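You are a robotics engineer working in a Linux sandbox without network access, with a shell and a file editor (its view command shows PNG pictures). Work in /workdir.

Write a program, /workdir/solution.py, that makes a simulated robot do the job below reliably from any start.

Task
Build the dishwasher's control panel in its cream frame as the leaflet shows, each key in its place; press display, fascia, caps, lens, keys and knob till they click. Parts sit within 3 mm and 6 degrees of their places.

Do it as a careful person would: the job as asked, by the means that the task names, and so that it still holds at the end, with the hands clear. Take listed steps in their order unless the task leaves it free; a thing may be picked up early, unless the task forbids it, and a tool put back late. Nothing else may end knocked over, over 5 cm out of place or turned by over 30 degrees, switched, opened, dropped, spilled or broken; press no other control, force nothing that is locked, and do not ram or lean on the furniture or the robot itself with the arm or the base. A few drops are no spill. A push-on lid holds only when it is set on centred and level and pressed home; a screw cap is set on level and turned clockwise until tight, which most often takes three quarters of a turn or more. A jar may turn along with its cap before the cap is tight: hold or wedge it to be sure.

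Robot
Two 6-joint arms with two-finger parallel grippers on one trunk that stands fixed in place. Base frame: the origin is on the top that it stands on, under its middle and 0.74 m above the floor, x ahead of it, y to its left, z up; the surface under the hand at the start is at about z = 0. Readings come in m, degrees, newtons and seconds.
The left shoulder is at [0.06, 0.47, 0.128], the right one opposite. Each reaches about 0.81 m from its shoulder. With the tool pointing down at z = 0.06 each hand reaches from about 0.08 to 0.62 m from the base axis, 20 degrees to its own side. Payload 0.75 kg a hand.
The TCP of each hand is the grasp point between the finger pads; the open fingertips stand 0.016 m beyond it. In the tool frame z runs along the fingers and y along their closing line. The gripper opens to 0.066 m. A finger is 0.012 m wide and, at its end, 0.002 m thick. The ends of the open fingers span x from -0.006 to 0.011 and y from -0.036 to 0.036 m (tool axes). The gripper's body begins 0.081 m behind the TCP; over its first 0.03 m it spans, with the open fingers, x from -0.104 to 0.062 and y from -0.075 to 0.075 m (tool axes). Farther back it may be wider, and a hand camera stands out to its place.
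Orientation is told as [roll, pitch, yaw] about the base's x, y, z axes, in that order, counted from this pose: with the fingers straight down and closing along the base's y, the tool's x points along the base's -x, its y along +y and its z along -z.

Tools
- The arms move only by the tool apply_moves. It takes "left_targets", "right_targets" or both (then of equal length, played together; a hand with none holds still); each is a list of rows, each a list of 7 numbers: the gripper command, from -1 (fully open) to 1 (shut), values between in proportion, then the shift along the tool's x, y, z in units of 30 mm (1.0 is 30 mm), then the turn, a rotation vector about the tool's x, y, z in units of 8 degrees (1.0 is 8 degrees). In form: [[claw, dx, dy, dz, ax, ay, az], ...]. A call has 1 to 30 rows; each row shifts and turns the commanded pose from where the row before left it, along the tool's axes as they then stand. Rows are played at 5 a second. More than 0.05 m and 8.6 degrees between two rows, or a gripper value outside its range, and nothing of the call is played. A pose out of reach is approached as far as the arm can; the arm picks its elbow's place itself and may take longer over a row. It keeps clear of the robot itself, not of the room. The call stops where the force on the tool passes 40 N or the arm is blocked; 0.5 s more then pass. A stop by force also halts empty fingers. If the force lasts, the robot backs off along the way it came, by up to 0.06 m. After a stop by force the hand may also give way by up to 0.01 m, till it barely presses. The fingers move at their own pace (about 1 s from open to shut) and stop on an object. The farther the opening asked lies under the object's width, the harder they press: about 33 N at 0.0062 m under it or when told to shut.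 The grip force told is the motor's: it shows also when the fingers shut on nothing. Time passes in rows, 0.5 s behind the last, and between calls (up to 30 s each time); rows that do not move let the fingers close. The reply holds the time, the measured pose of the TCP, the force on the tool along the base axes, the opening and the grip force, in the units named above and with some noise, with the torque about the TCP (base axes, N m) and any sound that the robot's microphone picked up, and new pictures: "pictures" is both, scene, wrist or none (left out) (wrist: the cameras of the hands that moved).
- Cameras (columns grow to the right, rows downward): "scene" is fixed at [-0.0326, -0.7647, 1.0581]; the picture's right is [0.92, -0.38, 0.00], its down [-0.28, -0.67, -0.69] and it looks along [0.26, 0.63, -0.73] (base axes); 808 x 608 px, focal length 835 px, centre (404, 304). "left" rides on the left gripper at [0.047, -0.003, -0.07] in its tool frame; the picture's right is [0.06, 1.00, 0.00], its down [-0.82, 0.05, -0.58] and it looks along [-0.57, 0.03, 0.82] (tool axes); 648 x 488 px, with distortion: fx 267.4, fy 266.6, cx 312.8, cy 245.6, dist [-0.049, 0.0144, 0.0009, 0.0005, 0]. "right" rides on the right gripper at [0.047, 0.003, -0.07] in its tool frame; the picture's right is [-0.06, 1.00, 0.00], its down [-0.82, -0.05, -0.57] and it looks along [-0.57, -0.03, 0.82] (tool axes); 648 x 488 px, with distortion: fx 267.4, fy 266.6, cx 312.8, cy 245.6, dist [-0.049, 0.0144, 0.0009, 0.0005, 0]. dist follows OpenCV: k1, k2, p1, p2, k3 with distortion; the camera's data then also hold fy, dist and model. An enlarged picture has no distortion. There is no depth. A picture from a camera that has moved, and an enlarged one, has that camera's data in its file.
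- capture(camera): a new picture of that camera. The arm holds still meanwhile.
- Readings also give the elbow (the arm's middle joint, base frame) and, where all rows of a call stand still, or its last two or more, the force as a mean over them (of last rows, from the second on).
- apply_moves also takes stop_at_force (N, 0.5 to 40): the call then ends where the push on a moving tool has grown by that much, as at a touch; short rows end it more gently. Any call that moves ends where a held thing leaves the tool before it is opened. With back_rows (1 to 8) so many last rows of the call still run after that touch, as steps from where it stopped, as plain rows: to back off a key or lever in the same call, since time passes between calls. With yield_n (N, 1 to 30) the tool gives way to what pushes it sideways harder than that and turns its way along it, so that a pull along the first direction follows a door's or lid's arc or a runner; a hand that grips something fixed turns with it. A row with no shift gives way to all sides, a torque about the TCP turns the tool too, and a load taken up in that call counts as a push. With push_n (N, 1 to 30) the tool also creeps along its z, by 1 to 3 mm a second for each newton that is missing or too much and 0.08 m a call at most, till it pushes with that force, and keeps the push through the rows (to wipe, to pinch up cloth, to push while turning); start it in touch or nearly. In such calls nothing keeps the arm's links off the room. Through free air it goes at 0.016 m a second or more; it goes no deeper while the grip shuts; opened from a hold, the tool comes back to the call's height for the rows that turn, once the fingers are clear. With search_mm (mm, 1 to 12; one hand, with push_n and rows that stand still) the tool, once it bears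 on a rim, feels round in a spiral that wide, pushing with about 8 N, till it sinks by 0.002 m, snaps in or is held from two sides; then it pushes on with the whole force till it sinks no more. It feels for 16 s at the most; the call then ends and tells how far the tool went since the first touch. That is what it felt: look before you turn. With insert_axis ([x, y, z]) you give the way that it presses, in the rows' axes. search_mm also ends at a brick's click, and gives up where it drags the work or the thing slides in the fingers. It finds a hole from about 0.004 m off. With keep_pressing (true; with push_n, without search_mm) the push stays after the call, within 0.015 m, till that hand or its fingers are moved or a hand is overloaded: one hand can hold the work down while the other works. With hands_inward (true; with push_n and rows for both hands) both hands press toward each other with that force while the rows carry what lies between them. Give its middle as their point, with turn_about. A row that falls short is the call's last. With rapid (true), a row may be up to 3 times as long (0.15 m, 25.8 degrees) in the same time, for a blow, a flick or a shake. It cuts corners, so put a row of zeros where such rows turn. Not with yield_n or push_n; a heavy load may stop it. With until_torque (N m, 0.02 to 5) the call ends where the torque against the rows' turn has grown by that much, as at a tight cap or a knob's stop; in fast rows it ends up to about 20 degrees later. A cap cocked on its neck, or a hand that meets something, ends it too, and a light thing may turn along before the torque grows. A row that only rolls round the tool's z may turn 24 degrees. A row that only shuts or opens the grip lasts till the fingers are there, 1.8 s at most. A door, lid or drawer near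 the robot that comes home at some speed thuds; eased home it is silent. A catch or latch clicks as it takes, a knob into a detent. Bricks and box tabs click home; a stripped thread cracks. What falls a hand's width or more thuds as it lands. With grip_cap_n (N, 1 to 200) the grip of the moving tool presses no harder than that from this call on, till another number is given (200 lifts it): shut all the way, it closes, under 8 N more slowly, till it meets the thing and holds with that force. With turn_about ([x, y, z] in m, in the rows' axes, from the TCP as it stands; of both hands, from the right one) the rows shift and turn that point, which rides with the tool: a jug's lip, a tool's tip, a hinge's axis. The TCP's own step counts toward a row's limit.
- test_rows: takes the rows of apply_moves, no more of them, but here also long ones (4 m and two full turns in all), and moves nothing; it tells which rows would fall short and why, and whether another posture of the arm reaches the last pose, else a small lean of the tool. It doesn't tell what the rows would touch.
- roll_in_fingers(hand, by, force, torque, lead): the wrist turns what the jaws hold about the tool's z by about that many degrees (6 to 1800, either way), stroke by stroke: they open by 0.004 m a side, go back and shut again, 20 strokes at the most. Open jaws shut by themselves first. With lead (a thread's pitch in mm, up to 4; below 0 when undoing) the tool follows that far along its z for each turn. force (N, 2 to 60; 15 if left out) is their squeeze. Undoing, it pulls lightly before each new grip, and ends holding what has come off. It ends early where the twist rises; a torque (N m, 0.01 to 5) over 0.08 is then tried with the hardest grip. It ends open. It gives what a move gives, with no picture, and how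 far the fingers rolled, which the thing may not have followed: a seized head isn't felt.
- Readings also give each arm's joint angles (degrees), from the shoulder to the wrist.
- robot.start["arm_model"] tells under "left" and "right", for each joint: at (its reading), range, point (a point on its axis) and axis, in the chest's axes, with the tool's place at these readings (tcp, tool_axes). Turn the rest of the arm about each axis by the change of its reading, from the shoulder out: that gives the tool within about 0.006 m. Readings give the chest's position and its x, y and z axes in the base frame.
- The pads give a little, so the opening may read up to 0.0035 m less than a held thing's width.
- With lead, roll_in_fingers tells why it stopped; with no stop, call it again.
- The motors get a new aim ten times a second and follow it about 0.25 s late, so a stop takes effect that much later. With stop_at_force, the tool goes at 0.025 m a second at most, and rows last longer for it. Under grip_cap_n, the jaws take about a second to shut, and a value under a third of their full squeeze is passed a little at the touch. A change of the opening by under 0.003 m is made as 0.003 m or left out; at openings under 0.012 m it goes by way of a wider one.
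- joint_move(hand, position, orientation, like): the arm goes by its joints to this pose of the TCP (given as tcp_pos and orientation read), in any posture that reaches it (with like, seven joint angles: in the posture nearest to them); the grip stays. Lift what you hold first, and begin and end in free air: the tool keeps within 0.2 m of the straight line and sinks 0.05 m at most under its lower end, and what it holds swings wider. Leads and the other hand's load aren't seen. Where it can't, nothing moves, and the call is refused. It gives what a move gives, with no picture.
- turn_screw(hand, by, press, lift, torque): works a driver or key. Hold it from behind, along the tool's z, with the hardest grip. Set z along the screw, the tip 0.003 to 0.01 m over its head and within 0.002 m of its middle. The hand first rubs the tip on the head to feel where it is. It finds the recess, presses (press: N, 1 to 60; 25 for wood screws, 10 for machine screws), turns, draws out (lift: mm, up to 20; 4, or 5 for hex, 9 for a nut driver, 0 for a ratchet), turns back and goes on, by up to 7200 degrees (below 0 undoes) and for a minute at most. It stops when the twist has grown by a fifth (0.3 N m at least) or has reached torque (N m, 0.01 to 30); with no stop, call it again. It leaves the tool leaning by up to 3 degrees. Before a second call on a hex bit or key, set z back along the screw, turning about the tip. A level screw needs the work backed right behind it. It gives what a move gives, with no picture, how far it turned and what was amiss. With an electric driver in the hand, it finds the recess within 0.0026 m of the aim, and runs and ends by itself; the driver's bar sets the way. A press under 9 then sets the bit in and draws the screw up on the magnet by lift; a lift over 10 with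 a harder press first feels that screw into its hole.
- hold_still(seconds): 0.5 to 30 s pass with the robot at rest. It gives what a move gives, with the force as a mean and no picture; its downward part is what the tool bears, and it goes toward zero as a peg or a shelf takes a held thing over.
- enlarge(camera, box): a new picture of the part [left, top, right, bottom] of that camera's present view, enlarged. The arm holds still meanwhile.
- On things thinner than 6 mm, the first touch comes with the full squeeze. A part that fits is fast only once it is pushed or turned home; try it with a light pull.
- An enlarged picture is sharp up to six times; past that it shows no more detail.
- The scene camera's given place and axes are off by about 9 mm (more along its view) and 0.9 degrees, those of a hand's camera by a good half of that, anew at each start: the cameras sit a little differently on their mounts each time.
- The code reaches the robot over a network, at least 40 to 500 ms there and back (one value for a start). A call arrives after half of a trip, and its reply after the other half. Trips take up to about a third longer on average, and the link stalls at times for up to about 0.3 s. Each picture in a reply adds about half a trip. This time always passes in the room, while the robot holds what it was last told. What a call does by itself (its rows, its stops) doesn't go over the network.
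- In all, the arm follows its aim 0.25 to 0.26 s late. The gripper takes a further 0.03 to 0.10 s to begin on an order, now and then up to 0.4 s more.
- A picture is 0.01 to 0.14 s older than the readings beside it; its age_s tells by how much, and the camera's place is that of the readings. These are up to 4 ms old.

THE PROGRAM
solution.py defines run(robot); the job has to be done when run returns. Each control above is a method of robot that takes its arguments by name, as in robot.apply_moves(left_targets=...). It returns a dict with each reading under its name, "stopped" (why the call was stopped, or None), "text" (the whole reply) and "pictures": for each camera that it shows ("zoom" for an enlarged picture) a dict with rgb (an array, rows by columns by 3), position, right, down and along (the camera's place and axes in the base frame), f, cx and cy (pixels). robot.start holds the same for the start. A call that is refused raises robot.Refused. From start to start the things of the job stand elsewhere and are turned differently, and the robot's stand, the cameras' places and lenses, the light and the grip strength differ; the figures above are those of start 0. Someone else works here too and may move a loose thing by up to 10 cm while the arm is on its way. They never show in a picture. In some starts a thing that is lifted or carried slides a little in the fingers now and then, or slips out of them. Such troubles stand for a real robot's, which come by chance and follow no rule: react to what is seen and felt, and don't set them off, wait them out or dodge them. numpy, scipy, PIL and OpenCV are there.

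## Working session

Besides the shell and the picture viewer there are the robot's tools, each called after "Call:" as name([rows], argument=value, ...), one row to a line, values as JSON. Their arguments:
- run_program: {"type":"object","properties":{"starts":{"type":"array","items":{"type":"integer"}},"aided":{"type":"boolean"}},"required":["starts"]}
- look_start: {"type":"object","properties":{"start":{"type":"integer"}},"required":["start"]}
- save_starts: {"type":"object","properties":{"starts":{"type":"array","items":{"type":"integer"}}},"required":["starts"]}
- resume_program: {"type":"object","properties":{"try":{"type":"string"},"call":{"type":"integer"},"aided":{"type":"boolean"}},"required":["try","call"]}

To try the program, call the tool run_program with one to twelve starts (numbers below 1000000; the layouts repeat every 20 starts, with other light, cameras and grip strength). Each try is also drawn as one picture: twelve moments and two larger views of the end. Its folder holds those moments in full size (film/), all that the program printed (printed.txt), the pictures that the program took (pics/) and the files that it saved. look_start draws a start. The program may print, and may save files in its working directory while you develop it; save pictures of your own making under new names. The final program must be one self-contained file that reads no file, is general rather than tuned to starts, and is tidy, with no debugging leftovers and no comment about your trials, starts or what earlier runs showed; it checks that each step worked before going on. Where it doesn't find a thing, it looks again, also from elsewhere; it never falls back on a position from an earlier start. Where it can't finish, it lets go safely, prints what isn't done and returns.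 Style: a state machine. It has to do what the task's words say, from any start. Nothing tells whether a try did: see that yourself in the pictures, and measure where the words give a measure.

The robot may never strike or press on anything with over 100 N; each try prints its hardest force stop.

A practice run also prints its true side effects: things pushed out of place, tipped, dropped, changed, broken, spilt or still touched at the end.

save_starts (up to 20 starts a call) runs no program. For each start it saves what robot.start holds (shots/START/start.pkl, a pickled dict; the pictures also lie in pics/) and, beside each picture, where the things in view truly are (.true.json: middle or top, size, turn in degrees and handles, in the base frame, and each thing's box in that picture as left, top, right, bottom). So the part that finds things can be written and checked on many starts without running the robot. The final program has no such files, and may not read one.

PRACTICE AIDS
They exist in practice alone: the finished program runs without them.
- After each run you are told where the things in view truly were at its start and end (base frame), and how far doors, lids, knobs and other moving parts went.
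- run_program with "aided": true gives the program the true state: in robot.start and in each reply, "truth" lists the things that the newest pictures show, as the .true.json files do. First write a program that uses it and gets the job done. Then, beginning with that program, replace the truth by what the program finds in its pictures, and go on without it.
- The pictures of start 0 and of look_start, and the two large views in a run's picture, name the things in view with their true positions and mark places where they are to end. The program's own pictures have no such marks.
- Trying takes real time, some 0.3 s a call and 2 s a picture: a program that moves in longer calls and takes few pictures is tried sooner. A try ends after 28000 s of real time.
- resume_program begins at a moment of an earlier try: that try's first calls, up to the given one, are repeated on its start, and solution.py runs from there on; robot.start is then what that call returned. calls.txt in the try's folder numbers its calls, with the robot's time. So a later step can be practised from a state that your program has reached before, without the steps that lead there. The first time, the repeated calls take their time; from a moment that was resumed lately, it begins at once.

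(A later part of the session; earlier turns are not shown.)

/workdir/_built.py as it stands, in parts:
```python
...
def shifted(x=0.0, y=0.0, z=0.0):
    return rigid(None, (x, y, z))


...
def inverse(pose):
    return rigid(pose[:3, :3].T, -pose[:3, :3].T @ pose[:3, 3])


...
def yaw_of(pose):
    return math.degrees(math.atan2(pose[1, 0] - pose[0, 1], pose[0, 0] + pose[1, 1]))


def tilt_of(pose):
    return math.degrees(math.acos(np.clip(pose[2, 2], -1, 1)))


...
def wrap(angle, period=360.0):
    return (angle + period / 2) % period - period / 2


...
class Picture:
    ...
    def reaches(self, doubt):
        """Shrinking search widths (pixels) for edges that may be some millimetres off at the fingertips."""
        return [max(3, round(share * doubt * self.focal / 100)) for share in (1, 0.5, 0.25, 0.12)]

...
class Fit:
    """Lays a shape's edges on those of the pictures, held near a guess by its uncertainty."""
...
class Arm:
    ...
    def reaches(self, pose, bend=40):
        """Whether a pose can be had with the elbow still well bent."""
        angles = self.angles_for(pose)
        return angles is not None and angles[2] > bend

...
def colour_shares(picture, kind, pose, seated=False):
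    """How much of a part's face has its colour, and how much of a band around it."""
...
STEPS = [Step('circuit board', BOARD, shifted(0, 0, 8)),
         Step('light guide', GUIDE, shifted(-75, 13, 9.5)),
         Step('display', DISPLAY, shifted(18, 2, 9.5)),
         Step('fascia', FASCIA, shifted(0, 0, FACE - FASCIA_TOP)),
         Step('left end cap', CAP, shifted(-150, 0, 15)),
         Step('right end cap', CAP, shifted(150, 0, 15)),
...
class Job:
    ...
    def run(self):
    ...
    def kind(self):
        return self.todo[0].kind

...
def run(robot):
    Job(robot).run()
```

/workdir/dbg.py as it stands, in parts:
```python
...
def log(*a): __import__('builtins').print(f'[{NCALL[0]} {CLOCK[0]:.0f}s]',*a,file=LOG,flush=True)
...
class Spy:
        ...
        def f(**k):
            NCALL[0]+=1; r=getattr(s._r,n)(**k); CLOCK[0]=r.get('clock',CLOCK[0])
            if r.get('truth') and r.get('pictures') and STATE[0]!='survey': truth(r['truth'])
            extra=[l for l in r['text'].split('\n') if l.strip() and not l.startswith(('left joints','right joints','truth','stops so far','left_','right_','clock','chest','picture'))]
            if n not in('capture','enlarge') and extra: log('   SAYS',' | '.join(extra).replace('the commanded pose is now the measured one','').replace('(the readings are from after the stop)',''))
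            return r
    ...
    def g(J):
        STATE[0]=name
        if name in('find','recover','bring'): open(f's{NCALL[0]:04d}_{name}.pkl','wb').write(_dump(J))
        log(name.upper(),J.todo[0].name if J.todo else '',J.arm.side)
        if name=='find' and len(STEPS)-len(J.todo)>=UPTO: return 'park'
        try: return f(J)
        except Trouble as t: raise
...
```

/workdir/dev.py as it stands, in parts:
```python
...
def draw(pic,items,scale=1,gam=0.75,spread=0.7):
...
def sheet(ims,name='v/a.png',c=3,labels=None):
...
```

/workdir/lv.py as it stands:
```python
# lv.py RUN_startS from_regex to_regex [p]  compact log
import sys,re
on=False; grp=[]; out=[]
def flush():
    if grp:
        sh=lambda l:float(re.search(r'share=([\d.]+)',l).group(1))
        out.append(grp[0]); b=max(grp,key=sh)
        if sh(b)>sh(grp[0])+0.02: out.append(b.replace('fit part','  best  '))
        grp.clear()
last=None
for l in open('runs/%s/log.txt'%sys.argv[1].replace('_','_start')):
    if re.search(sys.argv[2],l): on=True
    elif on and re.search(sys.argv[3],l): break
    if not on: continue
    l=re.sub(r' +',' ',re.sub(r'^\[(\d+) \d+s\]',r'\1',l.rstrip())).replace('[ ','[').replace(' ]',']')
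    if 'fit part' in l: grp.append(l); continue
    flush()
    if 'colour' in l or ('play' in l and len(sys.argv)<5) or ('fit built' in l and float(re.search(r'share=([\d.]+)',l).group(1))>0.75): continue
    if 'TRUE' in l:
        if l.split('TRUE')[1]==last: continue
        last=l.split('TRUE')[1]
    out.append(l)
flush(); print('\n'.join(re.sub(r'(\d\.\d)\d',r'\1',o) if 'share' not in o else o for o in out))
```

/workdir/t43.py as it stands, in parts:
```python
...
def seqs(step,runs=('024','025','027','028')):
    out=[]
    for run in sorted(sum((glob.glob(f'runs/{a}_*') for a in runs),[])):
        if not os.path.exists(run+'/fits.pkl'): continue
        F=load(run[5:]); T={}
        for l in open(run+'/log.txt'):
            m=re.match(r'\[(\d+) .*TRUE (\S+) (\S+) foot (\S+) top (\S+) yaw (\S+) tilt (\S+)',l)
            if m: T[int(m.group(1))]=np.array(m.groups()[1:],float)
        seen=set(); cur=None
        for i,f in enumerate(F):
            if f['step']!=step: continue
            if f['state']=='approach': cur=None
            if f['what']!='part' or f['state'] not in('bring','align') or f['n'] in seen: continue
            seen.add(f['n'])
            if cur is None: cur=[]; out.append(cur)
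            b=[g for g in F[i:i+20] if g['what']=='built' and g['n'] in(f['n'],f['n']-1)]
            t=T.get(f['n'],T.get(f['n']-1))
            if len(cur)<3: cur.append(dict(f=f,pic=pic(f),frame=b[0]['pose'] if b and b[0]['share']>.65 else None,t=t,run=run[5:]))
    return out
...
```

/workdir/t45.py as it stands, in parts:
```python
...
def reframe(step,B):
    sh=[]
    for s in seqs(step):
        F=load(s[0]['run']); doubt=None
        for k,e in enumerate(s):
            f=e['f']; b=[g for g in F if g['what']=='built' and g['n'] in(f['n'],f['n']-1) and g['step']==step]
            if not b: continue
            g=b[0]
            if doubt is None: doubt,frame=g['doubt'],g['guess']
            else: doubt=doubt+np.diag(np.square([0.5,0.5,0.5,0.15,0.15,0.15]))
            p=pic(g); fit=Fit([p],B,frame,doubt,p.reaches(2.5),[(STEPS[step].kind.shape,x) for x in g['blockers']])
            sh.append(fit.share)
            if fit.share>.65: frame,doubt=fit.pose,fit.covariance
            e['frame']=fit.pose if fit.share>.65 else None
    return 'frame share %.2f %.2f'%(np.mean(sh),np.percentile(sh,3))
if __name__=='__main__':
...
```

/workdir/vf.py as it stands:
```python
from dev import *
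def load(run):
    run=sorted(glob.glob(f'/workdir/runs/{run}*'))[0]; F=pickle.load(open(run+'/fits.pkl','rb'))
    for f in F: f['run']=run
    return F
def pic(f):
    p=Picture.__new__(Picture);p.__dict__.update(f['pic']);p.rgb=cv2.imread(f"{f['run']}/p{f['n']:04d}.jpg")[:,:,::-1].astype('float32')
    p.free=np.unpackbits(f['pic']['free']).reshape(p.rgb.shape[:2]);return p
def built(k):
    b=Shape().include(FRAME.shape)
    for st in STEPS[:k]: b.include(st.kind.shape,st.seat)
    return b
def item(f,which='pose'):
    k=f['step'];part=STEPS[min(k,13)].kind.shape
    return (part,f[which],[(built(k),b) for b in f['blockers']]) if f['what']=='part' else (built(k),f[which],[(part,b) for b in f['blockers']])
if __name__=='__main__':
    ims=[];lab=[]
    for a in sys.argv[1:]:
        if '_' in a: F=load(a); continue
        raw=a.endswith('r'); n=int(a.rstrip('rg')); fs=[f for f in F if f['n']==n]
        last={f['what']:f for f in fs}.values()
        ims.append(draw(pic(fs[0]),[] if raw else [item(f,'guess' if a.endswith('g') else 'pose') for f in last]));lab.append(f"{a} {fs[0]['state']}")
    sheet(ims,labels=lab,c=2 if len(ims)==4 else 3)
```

Call:
run_program(starts=[224,225,226,227,228,229,230,231,232,233,234,235], aided=true)

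```text
start 224: the program ran to its end; ended at 1071 s after 593 calls; force stops 0; side effects: none; picture: runs/029_start224/film.png
truly, at the start (base frame, m): circuit board middle [0.408, 0.255, 0.05], turned -90.0 degrees; light guide middle [0.323, 0.38, 0.028], turned -90.0 degrees; dial ring middle [0.485, -0.165, 0.025], turned -90.0 degrees; display module middle [0.323, 0.27, 0.028], turned -90.0 degrees; panel fascia middle [0.408, -0.185, 0.032], turned -90.0 degrees; end cap middle [0.408, 0.43, 0.031], turned -90.0 degrees; end cap middle [0.408, -0.36, 0.031], turned -90.0 degrees; display lens middle [0.481, 0.335, 0.027], turned -90.0 degrees; power key middle [0.323, -0.32, 0.029], turned -90.0 degrees; option key middle [0.323, -0.17, 0.029], turned -90.0 degrees; option key middle [0.323, -0.27, 0.029], turned -90.0 degrees; option key middle [0.323, -0.37, 0.029], turned -90.0 degrees; start key middle [0.323, -0.22, 0.029], turned -90.0 degrees; programme knob middle [0.485, -0.255, 0.031], turned -90.0 degrees; panel frame middle [0.278, 0.035, 0.033], turned -90.0 degrees; panel kit board middle [0.363, 0.035, 0.016], turned -90.0 degrees
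truly, at the end (base frame, m): circuit board middle [0.279, 0.035, 0.05], turned -90.0 degrees; dial ring middle [0.278, -0.076, 0.057], turned -88.0 degrees; panel fascia middle [0.278, 0.035, 0.049], turned -90.0 degrees; end cap middle [0.278, 0.185, 0.046], turned -90.0 degrees; end cap middle [0.279, -0.115, 0.046], turned -90.0 degrees; display lens middle [0.28, 0.017, 0.052], turned -90.0 degrees; power key middle [0.269, 0.154, 0.054], turned -90.0 degrees; option key middle [0.269, 0.123, 0.054], turned -90.0 degrees; option key middle [0.269, 0.097, 0.054], turned -89.0 degrees; option key middle [0.269, 0.071, 0.054], turned -90.0 degrees; start key middle [0.269, -0.035, 0.054], turned -90.0 degrees; programme knob middle [0.279, -0.075, 0.07], turned -89.0 degrees
display: the part is not where it was seen
The panel is built.

start 225: the program ran to its end; ended at 1061 s after 651 calls; force stops 0; side effects: none; picture: runs/029_start225/film.png
truly, at the start (base frame, m): circuit board middle [0.408, 0.305, 0.05], turned -90.0 degrees; light guide middle [0.323, 0.43, 0.028], turned -90.0 degrees; dial ring middle [0.485, -0.115, 0.025], turned -90.0 degrees; display module middle [0.323, 0.32, 0.028], turned -90.0 degrees; panel fascia middle [0.408, -0.135, 0.032], turned -90.0 degrees; end cap middle [0.408, 0.48, 0.031], turned -90.0 degrees; end cap middle [0.408, -0.31, 0.031], turned -90.0 degrees; display lens middle [0.481, 0.385, 0.027], turned -90.0 degrees; power key middle [0.323, -0.27, 0.029], turned -90.0 degrees; option key middle [0.323, -0.12, 0.029], turned -90.0 degrees; option key middle [0.323, -0.22, 0.029], turned -90.0 degrees; option key middle [0.323, -0.32, 0.029], turned -90.0 degrees; start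 key middle [0.323, -0.17, 0.029], turned -90.0 degrees; programme knob middle [0.485, -0.205, 0.031], turned -90.0 degrees; panel frame middle [0.278, 0.085, 0.033], turned -90.0 degrees; panel kit board middle [0.363, 0.085, 0.016], turned -90.0 degrees
truly, at the end (base frame, m): circuit board middle [0.278, 0.085, 0.05], turned -90.0 degrees; dial ring middle [0.278, -0.025, 0.057], turned -90.0 degrees; panel fascia middle [0.278, 0.085, 0.049], turned -90.0 degrees; end cap middle [0.278, 0.236, 0.046], turned -90.0 degrees; end cap middle [0.278, -0.065, 0.046], turned -90.0 degrees; display lens middle [0.28, 0.067, 0.052], turned -90.0 degrees; power key middle [0.269, 0.204, 0.054], turned -90.0 degrees; option key middle [0.269, 0.173, 0.054], turned -90.0 degrees; option key middle [0.269, 0.147, 0.054], turned -90.0 degrees; option key middle [0.269, 0.121, 0.054], turned 90.0 degrees; start key middle [0.269, 0.015, 0.054], turned -90.0 degrees; programme knob middle [0.277, -0.025, 0.07], turned -90.0 degrees; panel frame middle [0.278, 0.085, 0.033], turned -90.0 degrees; panel kit board middle [0.363, 0.085, 0.016], turned -90.0 degrees
light guide: it may have slid in the fingers
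Delay key: the part is not where it was seen
The panel is built.

start 226: the program ran to its end; ended at 922 s after 598 calls; force stops 1, the hardest at 40 N; side effects: none; picture: runs/029_start226/film.png
truly, at the start (base frame, m): circuit board middle [0.408, 0.255, 0.05], turned -90.0 degrees; light guide middle [0.323, 0.38, 0.028], turned -90.0 degrees; dial ring middle [0.485, -0.165, 0.025], turned -90.0 degrees; display module middle [0.323, 0.27, 0.028], turned -90.0 degrees; panel fascia middle [0.408, -0.185, 0.032], turned -90.0 degrees; end cap middle [0.408, 0.43, 0.031], turned -90.0 degrees; end cap middle [0.408, -0.36, 0.031], turned -90.0 degrees; display lens middle [0.481, 0.335, 0.027], turned -90.0 degrees; power key middle [0.323, -0.32, 0.029], turned -90.0 degrees; option key middle [0.323, -0.17, 0.029], turned -90.0 degrees; option key middle [0.323, -0.27, 0.029], turned -90.0 degrees; option key middle [0.323, -0.37, 0.029], turned -90.0 degrees; start key middle [0.323, -0.22, 0.029], turned -90.0 degrees; programme knob middle [0.485, -0.255, 0.031], turned -90.0 degrees; panel frame middle [0.278, 0.035, 0.033], turned -90.0 degrees; panel kit board middle [0.363, 0.035, 0.016], turned -90.0 degrees
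truly, at the end (base frame, m): circuit board middle [0.278, 0.035, 0.05], turned -90.0 degrees; dial ring middle [0.278, -0.076, 0.057], turned -91.0 degrees; panel fascia middle [0.278, 0.035, 0.049], turned -90.0 degrees; end cap middle [0.277, 0.185, 0.046], turned -90.0 degrees; end cap middle [0.278, -0.116, 0.046], turned -90.0 degrees; display lens middle [0.28, 0.017, 0.052], turned -90.0 degrees; power key middle [0.268, 0.154, 0.054], turned -90.0 degrees; option key middle [0.268, 0.123, 0.054], turned -90.0 degrees; option key middle [0.269, 0.097, 0.054], turned -90.0 degrees; option key middle [0.269, 0.071, 0.054], turned -90.0 degrees; start key middle [0.269, -0.035, 0.054], turned -90.0 degrees; programme knob middle [0.278, -0.075, 0.07], turned -88.0 degrees
The panel is built.

start 227: the program ran to its end; ended at 1152 s after 621 calls; force stops 0; side effects: none; picture: runs/029_start227/film.png
truly, at the start (base frame, m): circuit board middle [0.408, 0.305, 0.05], turned -90.0 degrees; light guide middle [0.323, 0.43, 0.028], turned -90.0 degrees; dial ring middle [0.485, -0.115, 0.025], turned -90.0 degrees; display module middle [0.323, 0.32, 0.028], turned -90.0 degrees; panel fascia middle [0.408, -0.135, 0.032], turned -90.0 degrees; end cap middle [0.408, 0.48, 0.031], turned -90.0 degrees; end cap middle [0.408, -0.31, 0.031], turned -90.0 degrees; display lens middle [0.481, 0.385, 0.027], turned -90.0 degrees; power key middle [0.323, -0.27, 0.029], turned -90.0 degrees; option key middle [0.323, -0.12, 0.029], turned -90.0 degrees; option key middle [0.323, -0.22, 0.029], turned -90.0 degrees; option key middle [0.323, -0.32, 0.029], turned -90.0 degrees; start key middle [0.323, -0.17, 0.029], turned -90.0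 degrees; programme knob middle [0.485, -0.205, 0.031], turned -90.0 degrees; panel frame middle [0.278, 0.085, 0.033], turned -90.0 degrees; panel kit board middle [0.363, 0.085, 0.016], turned -90.0 degrees
truly, at the end (base frame, m): circuit board middle [0.278, 0.085, 0.05], turned -90.0 degrees; dial ring middle [0.277, -0.026, 0.057], turned -90.0 degrees; panel fascia middle [0.278, 0.085, 0.049], turned -90.0 degrees; end cap middle [0.277, 0.235, 0.046], turned -89.0 degrees; end cap middle [0.278, -0.066, 0.046], turned -91.0 degrees; display lens middle [0.28, 0.067, 0.052], turned -90.0 degrees; power key middle [0.268, 0.203, 0.054], turned -90.0 degrees; option key middle [0.268, 0.172, 0.054], turned -90.0 degrees; option key middle [0.268, 0.146, 0.054], turned -90.0 degrees; option key middle [0.269, 0.12, 0.054], turned -90.0 degrees; start key middle [0.269, 0.014, 0.054], turned -90.0 degrees; programme knob middle [0.278, -0.025, 0.07], turned -90.0 degrees; panel frame middle [0.278, 0.085, 0.033], turned -90.0 degrees; panel kit board middle [0.363, 0.085, 0.016], turned -90.0 degrees
light guide: it may have slid in the fingers
The panel is built.

start 228: the program ran to its end; ended at 998 s after 625 calls; force stops 0; side effects: none; picture: runs/029_start228/film.png
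truly, at the start (base frame, m): circuit board middle [0.408, 0.305, 0.05], turned -90.0 degrees; light guide middle [0.323, 0.43, 0.028], turned -90.0 degrees; dial ring middle [0.485, -0.115, 0.025], turned -90.0 degrees; display module middle [0.323, 0.32, 0.028], turned -90.0 degrees; panel fascia middle [0.408, -0.135, 0.032], turned -90.0 degrees; end cap middle [0.408, 0.48, 0.031], turned -90.0 degrees; end cap middle [0.408, -0.31, 0.031], turned -90.0 degrees; display lens middle [0.481, 0.385, 0.027], turned -90.0 degrees; power key middle [0.323, -0.27, 0.029], turned -90.0 degrees; option key middle [0.323, -0.12, 0.029], turned -90.0 degrees; option key middle [0.323, -0.22, 0.029], turned -90.0 degrees; option key middle [0.323, -0.32, 0.029], turned -90.0 degrees; start key middle [0.323, -0.17, 0.029], turned -90.0 degrees; programme knob middle [0.485, -0.205, 0.031], turned -90.0 degrees; panel frame middle [0.278, 0.085, 0.033], turned -90.0 degrees; panel kit board middle [0.363, 0.085, 0.016], turned -90.0 degrees
truly, at the end (base frame, m): circuit board middle [0.278, 0.085, 0.05], turned -90.0 degrees; dial ring middle [0.277, -0.026, 0.057], turned -89.0 degrees; panel fascia middle [0.277, 0.084, 0.049], turned -90.0 degrees; end cap middle [0.277, 0.235, 0.046], turned -90.0 degrees; end cap middle [0.277, -0.066, 0.046], turned -90.0 degrees; display lens middle [0.279, 0.066, 0.052], turned -90.0 degrees; power key middle [0.268, 0.203, 0.054], turned -90.0 degrees; option key middle [0.268, 0.172, 0.054], turned -90.0 degrees; option key middle [0.268, 0.146, 0.054], turned -90.0 degrees; option key middle [0.268, 0.12, 0.054], turned -90.0 degrees; start key middle [0.269, 0.014, 0.054], turned -90.0 degrees; programme knob middle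 [0.278, -0.025, 0.07], turned -91.0 degrees; panel frame middle [0.277, 0.084, 0.033], turned -90.0 degrees; panel kit board middle [0.363, 0.085, 0.016], turned -90.0 degrees
light guide: the part is not where it was seen
light guide: it may have slid in the fingers
fascia: it may have slid in the fingers
Delay key: the part is not where it was seen
The panel is built.

start 229: the program ran to its end; ended at 985 s after 614 calls; force stops 0; side effects: none; picture: runs/029_start229/film.png
truly, at the start (base frame, m): circuit board middle [0.408, 0.255, 0.05], turned -90.0 degrees; light guide middle [0.323, 0.38, 0.028], turned -90.0 degrees; dial ring middle [0.485, -0.165, 0.025], turned -90.0 degrees; display module middle [0.323, 0.27, 0.028], turned -90.0 degrees; panel fascia middle [0.408, -0.185, 0.032], turned -90.0 degrees; end cap middle [0.408, 0.43, 0.031], turned -90.0 degrees; end cap middle [0.408, -0.36, 0.031], turned -90.0 degrees; display lens middle [0.481, 0.335, 0.027], turned -90.0 degrees; power key middle [0.323, -0.32, 0.029], turned -90.0 degrees; option key middle [0.323, -0.17, 0.029], turned -90.0 degrees; option key middle [0.323, -0.27, 0.029], turned -90.0 degrees; option key middle [0.323, -0.37, 0.029], turned -90.0 degrees; start key middle [0.323, -0.22, 0.029], turned -90.0 degrees; programme knob middle [0.485, -0.255, 0.031], turned -90.0 degrees; panel frame middle [0.278, 0.035, 0.033], turned -90.0 degrees; panel kit board middle [0.363, 0.035, 0.016], turned -90.0 degrees
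truly, at the end (base frame, m): circuit board middle [0.278, 0.034, 0.05], turned -90.0 degrees; dial ring middle [0.278, -0.076, 0.057], turned -88.0 degrees; panel fascia middle [0.278, 0.034, 0.049], turned -90.0 degrees; end cap middle [0.277, 0.185, 0.046], turned -90.0 degrees; end cap middle [0.278, -0.116, 0.046], turned -90.0 degrees; display lens middle [0.28, 0.016, 0.052], turned -90.0 degrees; power key middle [0.269, 0.153, 0.054], turned -90.0 degrees; option key middle [0.269, 0.122, 0.054], turned -90.0 degrees; option key middle [0.269, 0.096, 0.054], turned -90.0 degrees; option key middle [0.269, 0.07, 0.054], turned -90.0 degrees; start key middle [0.269, -0.036, 0.054], turned -90.0 degrees; programme knob middle [0.278, -0.076, 0.07], turned -91.0 degrees
Half key: the part is not where it was seen
The panel is built.

start 230: the program ran to its end; ended at 851 s after 556 calls; force stops 0; side effects: none; picture: runs/029_start230/film.png
truly, at the start (base frame, m): circuit board middle [0.408, 0.205, 0.05], turned -90.0 degrees; light guide middle [0.323, 0.33, 0.028], turned -90.0 degrees; dial ring middle [0.485, -0.215, 0.025], turned -90.0 degrees; display module middle [0.323, 0.22, 0.028], turned -90.0 degrees; panel fascia middle [0.408, -0.235, 0.032], turned -90.0 degrees; end cap middle [0.408, 0.38, 0.031], turned -90.0 degrees; end cap middle [0.408, -0.41, 0.031], turned -90.0 degrees; display lens middle [0.481, 0.285, 0.027], turned -90.0 degrees; power key middle [0.323, -0.37, 0.029], turned -90.0 degrees; option key middle [0.323, -0.22, 0.029], turned -90.0 degrees; option key middle [0.323, -0.32, 0.029], turned -90.0 degrees; option key middle [0.323, -0.42, 0.029], turned -90.0 degrees; start key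 middle [0.323, -0.27, 0.029], turned -90.0 degrees; programme knob middle [0.485, -0.305, 0.031], turned -90.0 degrees; panel frame middle [0.278, -0.015, 0.033], turned -90.0 degrees; panel kit board middle [0.363, -0.015, 0.016], turned -90.0 degrees
truly, at the end (base frame, m): circuit board middle [0.277, -0.015, 0.05], turned -90.0 degrees; dial ring middle [0.277, -0.126, 0.057], turned -90.0 degrees; panel fascia middle [0.277, -0.016, 0.049], turned -90.0 degrees; end cap middle [0.277, 0.135, 0.046], turned -89.0 degrees; end cap middle [0.278, -0.166, 0.046], turned -90.0 degrees; display lens middle [0.279, -0.034, 0.052], turned -90.0 degrees; power key middle [0.269, 0.104, 0.054], turned -90.0 degrees; option key middle [0.269, 0.073, 0.054], turned -90.0 degrees; option key middle [0.269, 0.047, 0.054], turned -90.0 degrees; option key middle [0.269, 0.021, 0.054], turned -90.0 degrees; start key middle [0.268, -0.085, 0.054], turned -90.0 degrees; programme knob middle [0.278, -0.125, 0.07], turned -90.0 degrees
The panel is built.

start 231: the program ran to its end; ended at 1126 s after 613 calls; force stops 0; side effects: none; picture: runs/029_start231/film.png
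truly, at the start (base frame, m): circuit board middle [0.408, 0.205, 0.05], turned -90.0 degrees; light guide middle [0.323, 0.33, 0.028], turned -90.0 degrees; dial ring middle [0.485, -0.215, 0.025], turned -90.0 degrees; display module middle [0.323, 0.22, 0.028], turned -90.0 degrees; panel fascia middle [0.408, -0.235, 0.032], turned -90.0 degrees; end cap middle [0.408, 0.38, 0.031], turned -90.0 degrees; end cap middle [0.408, -0.41, 0.031], turned -90.0 degrees; display lens middle [0.481, 0.285, 0.027], turned -90.0 degrees; power key middle [0.323, -0.37, 0.029], turned -90.0 degrees; option key middle [0.323, -0.22, 0.029], turned -90.0 degrees; option key middle [0.323, -0.32, 0.029], turned -90.0 degrees; option key middle [0.323, -0.42, 0.029], turned -90.0 degrees; start key middle [0.323, -0.27, 0.029], turned -90.0 degrees; programme knob middle [0.485, -0.305, 0.031], turned -90.0 degrees; panel frame middle [0.278, -0.015, 0.033], turned -90.0 degrees; panel kit board middle [0.363, -0.015, 0.016], turned -90.0 degrees
truly, at the end (base frame, m): circuit board middle [0.278, -0.016, 0.05], turned -90.0 degrees; dial ring middle [0.277, -0.126, 0.057], turned -89.0 degrees; panel fascia middle [0.278, -0.015, 0.049], turned -90.0 degrees; end cap middle [0.278, 0.135, 0.046], turned -90.0 degrees; end cap middle [0.278, -0.166, 0.046], turned -90.0 degrees; display lens middle [0.28, -0.033, 0.052], turned -90.0 degrees; power key middle [0.269, 0.104, 0.054], turned -90.0 degrees; option key middle [0.269, 0.073, 0.054], turned -90.0 degrees; option key middle [0.269, 0.047, 0.054], turned -90.0 degrees; option key middle [0.269, 0.021, 0.054], turned -92.0 degrees; start key middle [0.269, -0.085, 0.054], turned -90.0 degrees; programme knob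 middle [0.278, -0.126, 0.07], turned -90.0 degrees
display: it does not seem to sit in its place
display: the part is not where it was seen
On/Off key: the part is not where it was seen
The panel is built.

start 232: the program ran to its end; ended at 980 s after 594 calls; force stops 0; side effects: none; picture: runs/029_start232/film.png
truly, at the start (base frame, m): circuit board middle [0.408, 0.255, 0.05], turned -90.0 degrees; light guide middle [0.323, 0.38, 0.028], turned -90.0 degrees; dial ring middle [0.485, -0.165, 0.025], turned -90.0 degrees; display module middle [0.323, 0.27, 0.028], turned -90.0 degrees; panel fascia middle [0.408, -0.185, 0.032], turned -90.0 degrees; end cap middle [0.408, 0.43, 0.031], turned -90.0 degrees; end cap middle [0.408, -0.36, 0.031], turned -90.0 degrees; display lens middle [0.481, 0.335, 0.027], turned -90.0 degrees; power key middle [0.323, -0.32, 0.029], turned -90.0 degrees; option key middle [0.323, -0.17, 0.029], turned -90.0 degrees; option key middle [0.323, -0.27, 0.029], turned -90.0 degrees; option key middle [0.323, -0.37, 0.029], turned -90.0 degrees; start key middle [0.323, -0.22, 0.029], turned -90.0 degrees; programme knob middle [0.485, -0.255, 0.031], turned -90.0 degrees; panel frame middle [0.278, 0.035, 0.033], turned -90.0 degrees; panel kit board middle [0.363, 0.035, 0.016], turned -90.0 degrees
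truly, at the end (base frame, m): circuit board middle [0.278, 0.034, 0.05], turned -90.0 degrees; dial ring middle [0.279, -0.076, 0.057], turned -90.0 degrees; panel fascia middle [0.278, 0.035, 0.049], turned -90.0 degrees; end cap middle [0.278, 0.185, 0.046], turned -90.0 degrees; end cap middle [0.278, -0.116, 0.046], turned -90.0 degrees; display lens middle [0.28, 0.017, 0.052], turned -90.0 degrees; power key middle [0.269, 0.153, 0.054], turned -90.0 degrees; option key middle [0.269, 0.122, 0.054], turned -90.0 degrees; option key middle [0.269, 0.096, 0.054], turned -90.0 degrees; option key middle [0.269, 0.07, 0.054], turned -90.0 degrees; start key middle [0.269, -0.036, 0.054], turned -89.0 degrees; programme knob middle [0.279, -0.076, 0.07], turned -89.0 degrees
light guide: it may have slid in the fingers
light guide: it may have slid in the fingers
light guide: it may have slid in the fingers
The panel is built.

start 233: the program ran to its end; ended at 946 s after 592 calls; force stops 0; side effects: none; picture: runs/029_start233/film.png
truly, at the start (base frame, m): circuit board middle [0.408, 0.255, 0.05], turned -90.0 degrees; light guide middle [0.323, 0.38, 0.028], turned -90.0 degrees; dial ring middle [0.485, -0.165, 0.025], turned -90.0 degrees; display module middle [0.323, 0.27, 0.028], turned -90.0 degrees; panel fascia middle [0.408, -0.185, 0.032], turned -90.0 degrees; end cap middle [0.408, 0.43, 0.031], turned -90.0 degrees; end cap middle [0.408, -0.36, 0.031], turned -90.0 degrees; display lens middle [0.481, 0.335, 0.027], turned -90.0 degrees; power key middle [0.323, -0.32, 0.029], turned -90.0 degrees; option key middle [0.323, -0.17, 0.029], turned -90.0 degrees; option key middle [0.323, -0.27, 0.029], turned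 -90.0 degrees; option key middle [0.323, -0.37, 0.029], turned -90.0 degrees; start key middle [0.323, -0.22, 0.029], turned -90.0 degrees; programme knob middle [0.485, -0.255, 0.031], turned -90.0 degrees; panel frame middle [0.278, 0.035, 0.033], turned -90.0 degrees; panel kit board middle [0.363, 0.035, 0.016], turned -90.0 degrees
truly, at the end (base frame, m): circuit board middle [0.278, 0.034, 0.05], turned -90.0 degrees; dial ring middle [0.278, -0.076, 0.057], turned -90.0 degrees; panel fascia middle [0.278, 0.035, 0.049], turned -90.0 degrees; end cap middle [0.278, 0.185, 0.046], turned -90.0 degrees; end cap middle [0.278, -0.116, 0.046], turned -90.0 degrees; display lens middle [0.28, 0.017, 0.052], turned -90.0 degrees; power key middle [0.269, 0.154, 0.054], turned -90.0 degrees; option key middle [0.269, 0.123, 0.054], turned -90.0 degrees; option key middle [0.269, 0.097, 0.054], turned -90.0 degrees; option key middle [0.269, 0.071, 0.054], turned -90.0 degrees; start key middle [0.269, -0.035, 0.054], turned -91.0 degrees; programme knob middle [0.278, -0.076, 0.07], turned -90.0 degrees
The panel is built.

start 234: the program ran to its end; ended at 930 s after 571 calls; force stops 0; side effects: none; picture: runs/029_start234/film.png
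truly, at the start (base frame, m): circuit board middle [0.408, 0.255, 0.05], turned -90.0 degrees; light guide middle [0.323, 0.38, 0.028], turned -90.0 degrees; dial ring middle [0.485, -0.165, 0.025], turned -90.0 degrees; display module middle [0.323, 0.27, 0.028], turned -90.0 degrees; panel fascia middle [0.408, -0.185, 0.032], turned -90.0 degrees; end cap middle [0.408, 0.43, 0.031], turned -90.0 degrees; end cap middle [0.408, -0.36, 0.031], turned -90.0 degrees; display lens middle [0.481, 0.335, 0.027], turned -90.0 degrees; power key middle [0.323, -0.32, 0.029], turned -90.0 degrees; option key middle [0.323, -0.17, 0.029], turned -90.0 degrees; option key middle [0.323, -0.27, 0.029], turned -90.0 degrees; option key middle [0.323, -0.37, 0.029], turned -90.0 degrees; start key middle [0.323, -0.22, 0.029], turned -90.0 degrees; programme knob middle [0.485, -0.255, 0.031], turned -90.0 degrees; panel frame middle [0.278, 0.035, 0.033], turned -90.0 degrees; panel kit board middle [0.363, 0.035, 0.016], turned -90.0 degrees
truly, at the end (base frame, m): circuit board middle [0.278, 0.036, 0.05], turned -90.0 degrees; dial ring middle [0.278, -0.075, 0.057], turned -91.0 degrees; panel fascia middle [0.278, 0.035, 0.049], turned -90.0 degrees; end cap middle [0.278, 0.185, 0.046], turned -90.0 degrees; end cap middle [0.278, -0.115, 0.046], turned -90.0 degrees; display lens middle [0.28, 0.017, 0.052], turned -90.0 degrees; power key middle [0.27, 0.154, 0.054], turned -90.0 degrees; option key middle [0.269, 0.123, 0.054], turned -90.0 degrees; option key middle [0.269, 0.097, 0.054], turned -90.0 degrees; option key middle [0.269, 0.071, 0.054], turned -90.0 degrees; start key middle [0.269, -0.035, 0.054], turned -90.0 degrees; programme knob middle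 [0.278, -0.074, 0.07], turned -90.0 degrees
The panel is built.

start 235: the program ran to its end; ended at 868 s after 576 calls; force stops 0; side effects: none; picture: runs/029_start235/film.png
truly, at the start (base frame, m): circuit board middle [0.408, 0.205, 0.05], turned -90.0 degrees; light guide middle [0.323, 0.33, 0.028], turned -90.0 degrees; dial ring middle [0.485, -0.215, 0.025], turned -90.0 degrees; display module middle [0.323, 0.22, 0.028], turned -90.0 degrees; panel fascia middle [0.408, -0.235, 0.032], turned -90.0 degrees; end cap middle [0.408, 0.38, 0.031], turned -90.0 degrees; end cap middle [0.408, -0.41, 0.031], turned -90.0 degrees; display lens middle [0.481, 0.285, 0.027], turned -90.0 degrees; power key middle [0.323, -0.37, 0.029], turned -90.0 degrees; option key middle [0.323, -0.22, 0.029], turned -90.0 degrees; option key middle [0.323, -0.32, 0.029], turned -90.0 degrees; option key middle [0.323, -0.42, 0.029], turned -90.0 degrees; start key middle [0.323, -0.27, 0.029], turned -90.0 degrees; programme knob middle [0.485, -0.305, 0.031], turned -90.0 degrees; panel frame middle [0.278, -0.015, 0.033], turned -90.0 degrees; panel kit board middle [0.363, -0.015, 0.016], turned -90.0 degrees
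truly, at the end (base frame, m): circuit board middle [0.278, -0.015, 0.05], turned -90.0 degrees; dial ring middle [0.278, -0.125, 0.057], turned -90.0 degrees; panel fascia middle [0.278, -0.015, 0.049], turned -90.0 degrees; end cap middle [0.278, 0.135, 0.046], turned -90.0 degrees; end cap middle [0.278, -0.165, 0.046], turned -90.0 degrees; display lens middle [0.28, -0.033, 0.052], turned -90.0 degrees; power key middle [0.269, 0.104, 0.054], turned -90.0 degrees; option key middle [0.269, 0.073, 0.054], turned -90.0 degrees; option key middle [0.269, 0.047, 0.054], turned -90.0 degrees; option key middle [0.269, 0.021, 0.054], turned -90.0 degrees; start key middle [0.269, -0.085, 0.054], turned -90.0 degrees; programme knob middle [0.277, -0.125, 0.07], turned -90.0 degrees
The panel is built.
```

```bash
cd /workdir && python3 lv.py 029_225 'FIND Delay' 'FIND Start' | grep -v 'fit part\|best' | head -30; echo; grep -n -B12 -A4 'stopped' runs/029_start226/log.txt | cut -c1-220 | sed 's/  */ /g' | head -24; echo; python3 lv.py 029_231 'INSERT display' 'FIND fascia' p | head -40; python3 t40.py 029 | tail -13
```

```text
455 FIND Delay key left
455 APPROACH Delay key left
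459 LOST [405. 45. 7.] yaw 0 tilt 0
459 APPROACH Delay key right
463 PRINT Delay key: the part is not where it was seen
463 LOOK_NEAR Delay key right
470 fit built p469 n=0 share=0.00 moved [0. 0. 0. 0. 0. 0.] strain 0.0
470 HUNT (array([404.9, 44.9, 5.2]), 'yaw 180 tilt 0') 2s
470 APPROACH Delay key right
472 GRASP Delay key right
477 SET_DOWN Delay key right
483 APPROACH Delay key right
487 LOST [88. 63. 7.] yaw 179 tilt 0
487 GRASP Delay key left
489 MAT seen 0.8 felt 1.0 [-2.2 2.9 11.4]
494 BRING Delay key left
496 TRUE -26.0 0.0 foot 0.0 top 14.0 yaw -0.0 tilt 0
497 EST [-0.5 72. 10.0 0.0 -0.1 -0.2] held [-0.4 0.0 0.4 0.3 0.2 0.0]
498 ALIGN Delay key left
500 EST [-0.5 -1.3 28.2 -0.1 -0.1 0.0] held [-0.5 0.0 0.5 0.2 0.0 0.0]
502 TRUE 1.0 1.0 foot 13.0 top 27.0 yaw 180.0 tilt 0
503 EST [0.7 1.2 13.5 0.0 -0.3 0.1] held [-0.5 0.0 0.6 0.1 -0.1 0.0]
511 INSERT Delay key left
515 CHECK Delay key left
517 TRUE 1.0 0.0 foot 1.0 top 15.0 yaw 180.0 tilt 0
518 PRESS Delay key left
522 SAYS heard: snap
522 FELT 0.9
523 ADVANCE Delay key left

864-[558 867s] play 6 [17.27 -9.47 0.85 -0.1 0.18 -0.06] F [-0.7 -1.9 -0.8] open 0
865-[559 868s] play 3 [18.04 -9.67 -0.46 -0.11 -0.02 -0.07] F [-2.2 -1.7 4. ] open 0
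866-[559 868s] FELT -0.5
867-[560 870s] play 5 [ 19.46 -10.55 15.82 -0.24 -0.2 -0.02] F [ 1. 1.1 -0.5] open 0
868-[560 870s] ADVANCE dial ring right
869-[560 870s] FIND knob right
870-[560 870s] APPROACH knob right
871-[563 875s] LOST [289. 207. 9.] yaw 0 tilt 0
872-[563 875s] fit part p563 n=247 share=0.94 moved [ 0.93 0.14 2.11 0.2 -0.04 0.01] strain 1.5
873-[563 875s] colour 0.95 0.00
874-[563 875s] GRASP knob right
875-[565 878s] MAT seen 2.1 felt 1.6 [-1.1 -0.4 2.1]
876:[570 885s] SAYS stopped in row 1 (right hand): the force on the tool passed its limit at 40 N ; 
877-[570 885s] BRING knob right
878-[572 889s] TRUE 1.0 64.0 foot 11.0 top 30.0 yaw -0.0 tilt 1
879-[573 889s] TRUE 1.0 64.0 foot 11.0 top 30.0 yaw -0.0 tilt 1
880-[573 889s] fit part p573 n=144 share=0.99 moved [-0.28 -0.19 0.34 0.53 -0.01 -0. ] strain 1.3

138 INSERT display left
139 play 5 [-0.8 -0.5 3.0 -0.0 0.1 -0.2] F [-1.4 4.8 -1.8] open 21
140 play 26 [-0.5 -0.4 1.4 -0.1 0.3 -0.1] F [4.7 -9.7 4.6] open 21
141 play 4 [0.0 -0.4 1.4 -0.1 0.1 -0.1] F [4.3 -10.8 2.6] open 21
142 play 1 [-0.7 -0.6 2.1 -0.2 0.3 -0.1] F [-1.8 3.7 -2.7] open 21
143 play 2 [0.1 -0.6 2.7 -0.2 0.1 -0.1] F [3.2 -7.9 1.] open 27
144 play 5 [-0.3 -1.0 15.2 -0.5 0.6 -0.3] F [1.7 -2.8 -0.4] open 27
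144 CHECK display left
146 TRUE 0.0 0.0 foot 1.5 top 12.5 yaw -0.0 tilt 0
147 fit part p147 n=180 share=0.60 moved [-4.3 0.41 8.16 0.04 2.23 -0.11] strain 6.2
147 PRINT display: it does not seem to sit in its place
147 LOOK_NEAR display left
150 LOST [18. 2. 16.] yaw 0 tilt 0
154 HUNT (array([15.0, 1.4, 4.0]), 'yaw 2 tilt 33') 15s
154 APPROACH display left
157 fit part p157 n=72 share=0.62 moved [-0.24 0.21 -0.22 0.73 -1.11 -2.13] strain 0.9
157 PRINT display: the part is not where it was seen
157 LOOK_NEAR display right
164 fit built p163 n=996 share=0.71 moved [-0.18 0.49 0.13 0.1 -0.09 -0.17] strain 0.5
164 HUNT (array([19.2, 2.4, 8.6]), 'yaw 0 tilt 5') 3s
164 APPROACH display right
166 fit part p166 n=191 share=0.61 moved [3.86 -0.6 6.66 2.18 -4.64 0.37] strain 4.2
166   best   p166 n=86 share=0.71 moved [0.18 0.58 -0.79 0.99 0.25 -2.7] strain 1.1
166 GRASP display right
175 BRING display right
176 MISS 24 [1.2 -7.5 -22.5]
177 TRUE 7.0 63.0 foot 14.5 top 26.5 yaw -0.0 tilt 1
178 fit part p178 n=151 share=0.62 moved [1.38 0.64 4.05 1.93 -2.52 -0.58] strain 3.9
178   best   p178 n=147 share=1.00 moved [0.43 -0.16 8.3 0.44 3.93 0.54] strain 3.1
178 EST [8.1 63.8 14.9 -0.1 1.1 0.0] held [1.3 -0.1 4.7 0.0 3.5 0.5]
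179 ALIGN display right
180 TRUE -1.0 -2.0 foot 24.5 top 36.5 yaw -0.0 tilt 1
181 fit part p181 n=147 share=0.99 moved [0.04 -0. 0.04 0.06 -0.05 -0.03] strain 0.2
181 EST [-2.1 -1.6 24.8 0.0 -0.4 0.0] held [1.3 -0.1 4.7 0.0 3.4 0.4]
182 play 5 [-1.2 -1.9 12.3 0.0 0.3 0.1] F [-0.1 -0.9 -0.1] open 21
183 TRUE 0.0 -2.0 foot 12.5 top 23.5 yaw -0.0 tilt 0
184 fit part p184 n=147 share=0.97 moved [0.02 0.02 0.05 0.06 0.01 -0.04] strain 0.3
184 EST [-1.3 -1.6 12.3 0.2 0.4 0.0] held [1.3 -0.0 4.7 0.1 3.4 0.4]
185 play 4 [0.1 -0.3 6.4 0.0 0.0 -0.1] F [0.9 1. -0.1] open 21
185 INSERT display right
board {0: 11, 1: 1} end height [0.2  0.48 0.65 1.12 2.74] first xy [-0.07  0.07] [0.66 0.47]
guide {0: 10, 1: 2} end height [0.78 1.18 1.71 2.4  2.5 ] first xy [0.43 0.38] [0.94 0.57]
display {0: 10, 1: 2, 2: 1} end height [1.12 1.16 1.49 1.6  2.34] first xy [0.13 0.08] [0.7  0.49]
fascia {1: 5, 0: 7} end height [0.31 0.66 1.31 2.99 3.37] first xy [-0.13  0.04] [0.63 0.77]
left end cap {2: 1, 0: 10, 1: 1} end height [0.89 0.96 1.38 1.75 1.96] first xy [0.36 0.27] [0.84 0.33]
right end cap {0: 8, 1: 3, 2: 1} end height [0.45 0.7  1.08 1.35 1.49] first xy [-0.57  0.35] [1.37 0.75]
lens {0: 11, 1: 1} end height [1.59 2.53 3.   3.76 4.5 ] first xy [0.61 0.29] [0.47 0.32]
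key {0: 52, 1: 8} end height [1.04 1.37 1.96 3.15 3.96] first xy [0.03 0.16] [0.58 0.53]
ring {0: 5, 1: 7} end height [-0.27 -0.15  0.41  1.09  1.51] first xy [-0.61  0.21] [0.9  0.61]
knob {0: 11, 1: 1} end height [0.96 1.1  1.55 1.68 1.73] first xy [0.1  0.03] [0.72 0.51]
felt board 24 [0.5  0.53 0.9  1.2  1.4 ]
felt guide 24 [0.2  0.3  0.65 0.94 1.  ]
felt ring 36 [-1.1  -0.75 -0.4   0.    0.5 ]
```

```bash
cd /workdir && cat > t53.py <<'E'
from vf import *
ims=[];lab=[]
def add(run,n,which='pose'):
    F=load(run); fs=[f for f in F if f['n']==n and f['what']=='part']; f=max(fs,key=lambda f:f['share'])
    ims.append(cv2.resize(draw(pic(f),[item(f,which)]),None,fx=.75,fy=.75,interpolation=cv2.INTER_AREA)); lab.append('%s %d %s %.2f'%(run[-3:],n,which,f['share']))
add('029_start231',147); add('029_start231',147,'guess'); add('029_start225',459); add('029_start225',463)
import re
for s in 228,229,231:
    for l in open(f'runs/029_start{s}/log.txt'):
        m=re.match(r'\[(\d+) .*PRINT .*key: the part is not where',l)
        if m: add(f'029_start{s}',int(m.group(1)))
sheet(ims,labels=lab,c=4)
E
python3 t53.py; for s in 228 229 231; do grep -B7 -A12 'PRINT .*key: the part is not' runs/029_start$s/log.txt | grep 'LOST\|HUNT\|PRINT\|APPROACH' | sed 's/  */ /g'; done
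```

```text
[450 732s] APPROACH Delay key left
[453 740s] LOST [-88. -9. 32.] yaw 0 tilt 0
[453 740s] PRINT Delay key: the part is not where it was seen
[370 620s] APPROACH Half key right
[374 630s] LOST [ 14. 116. 7.] yaw -7 tilt 0
[374 630s] PRINT Half key: the part is not where it was seen
[343 651s] APPROACH On/Off key left
[347 666s] LOST [361. 140. 7.] yaw 1 tilt 0
[347 666s] PRINT On/Off key: the part is not where it was seen
```

View /workdir/v/a.png

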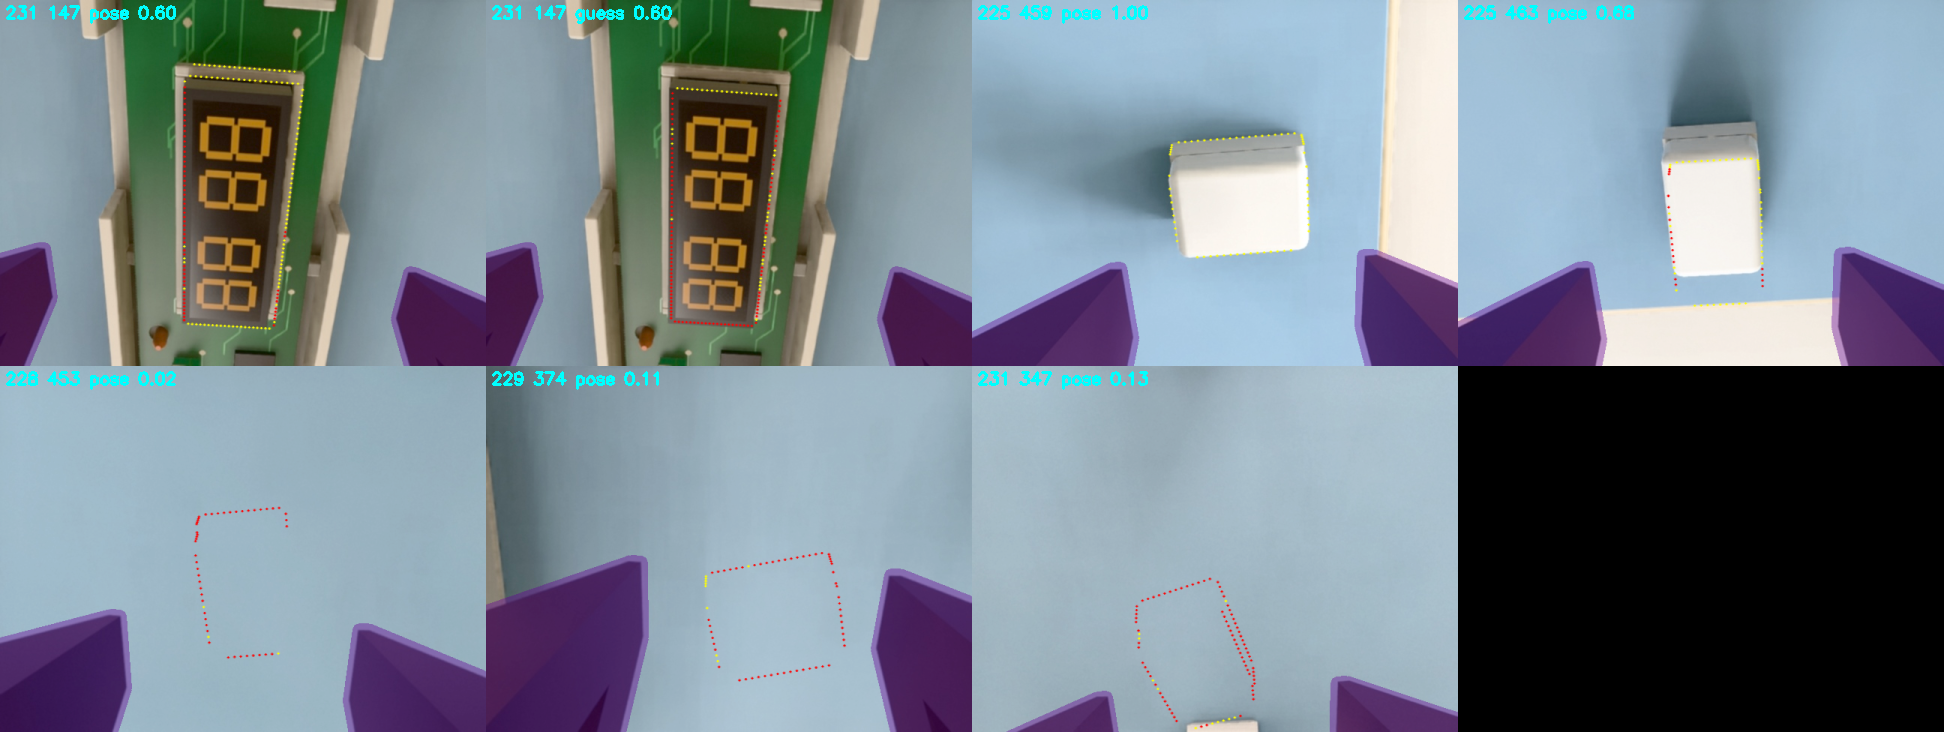

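```bash
cd /workdir && cat > t54.py <<'E'
from vf import *
import collections,re
from multiprocessing import Pool
def sits(kind,miss,leeway=2.5):
    turn = wrap(yaw_of(miss), kind.period) if kind.period else 0
    return max(tilt_of(miss), abs(turn)) < max(4.5, 250 / max(kind.face)) and np.hypot(*miss[:2, 3]) < leeway and -3.5 < miss[2, 3] < 5.5
def one(run):
    F=load(run[5:]); seen=set(); T={}; out=[]
    for l in open(run+'/log.txt'):
        m=re.match(r'\[(\d+) .*TRUE (\S+) (\S+) foot (\S+) top (\S+) yaw (\S+) tilt (\S+)',l)
        if m: T[int(m.group(1))]=np.array(m.groups()[1:],float)
    for f in F:
        if f['what']!='part' or f['state']!='check' or f['n'] in seen: continue
        seen.add(f['n']); kind=STEPS[f['step']].kind; p=pic(f); bl=[(built(f['step']),b) for b in f['blockers']]; g=f['guess']
        t=T.get(f['n'],T.get(f['n']-1))
        if t is None: continue
        good=np.hypot(*t[:2])<2.3 and t[5]<4 and t[2]<4.6
        d=(0.8,0.8,3,1,1.5,0.7)
        fits=[Fit([p],kind.shape,g,d,p.reaches(3),bl)]+[Fit([p],kind.shape,g,d,p.reaches(1),bl,start=g@shifted(z=z)) for z in (0,2)]
        ok=lambda q:q.share>=0.6 and colour_shares(p,kind,q.pose,True)[0]>kind.cover and sits(kind,inverse(g)@q.pose)
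        b=max(fits,key=lambda q:q.merit-0.02*q.strain)
        out.append((kind.name,good,bool(ok(fits[0])),bool(ok(b)),run[5:].replace('start','')+'/%d'%f['n'],t,fits[0].share,b.share))
    return out
if __name__=='__main__':
    with Pool(2) as P: R=sum(P.map(one,sorted(glob.glob('runs/02[145789]_*'))),[])
    print(collections.Counter(r[1:4] for r in R))
    for r in R:
        if r[2]!=r[3] or (r[1] and not r[3]): print(*r[:6],'%.2f %.2f'%r[6:])
E
time python3 t54.py
```

```text
Counter({(np.True_, True, True): 692, (np.False_, False, False): 17, (np.False_, True, True): 7, (np.True_, False, False): 1, (np.True_, False, True): 1})
fascia True False False 021_20/179 [ 0.   0.   1.5 21.5 -0.   0. ] 0.96 0.96
display True False True 029_231/147 [ 0.   0.   1.5 12.5 -0.   0. ] 0.63 1.00
real	0m27.988s
user	0m49.613s
sys	0m1.545s
```

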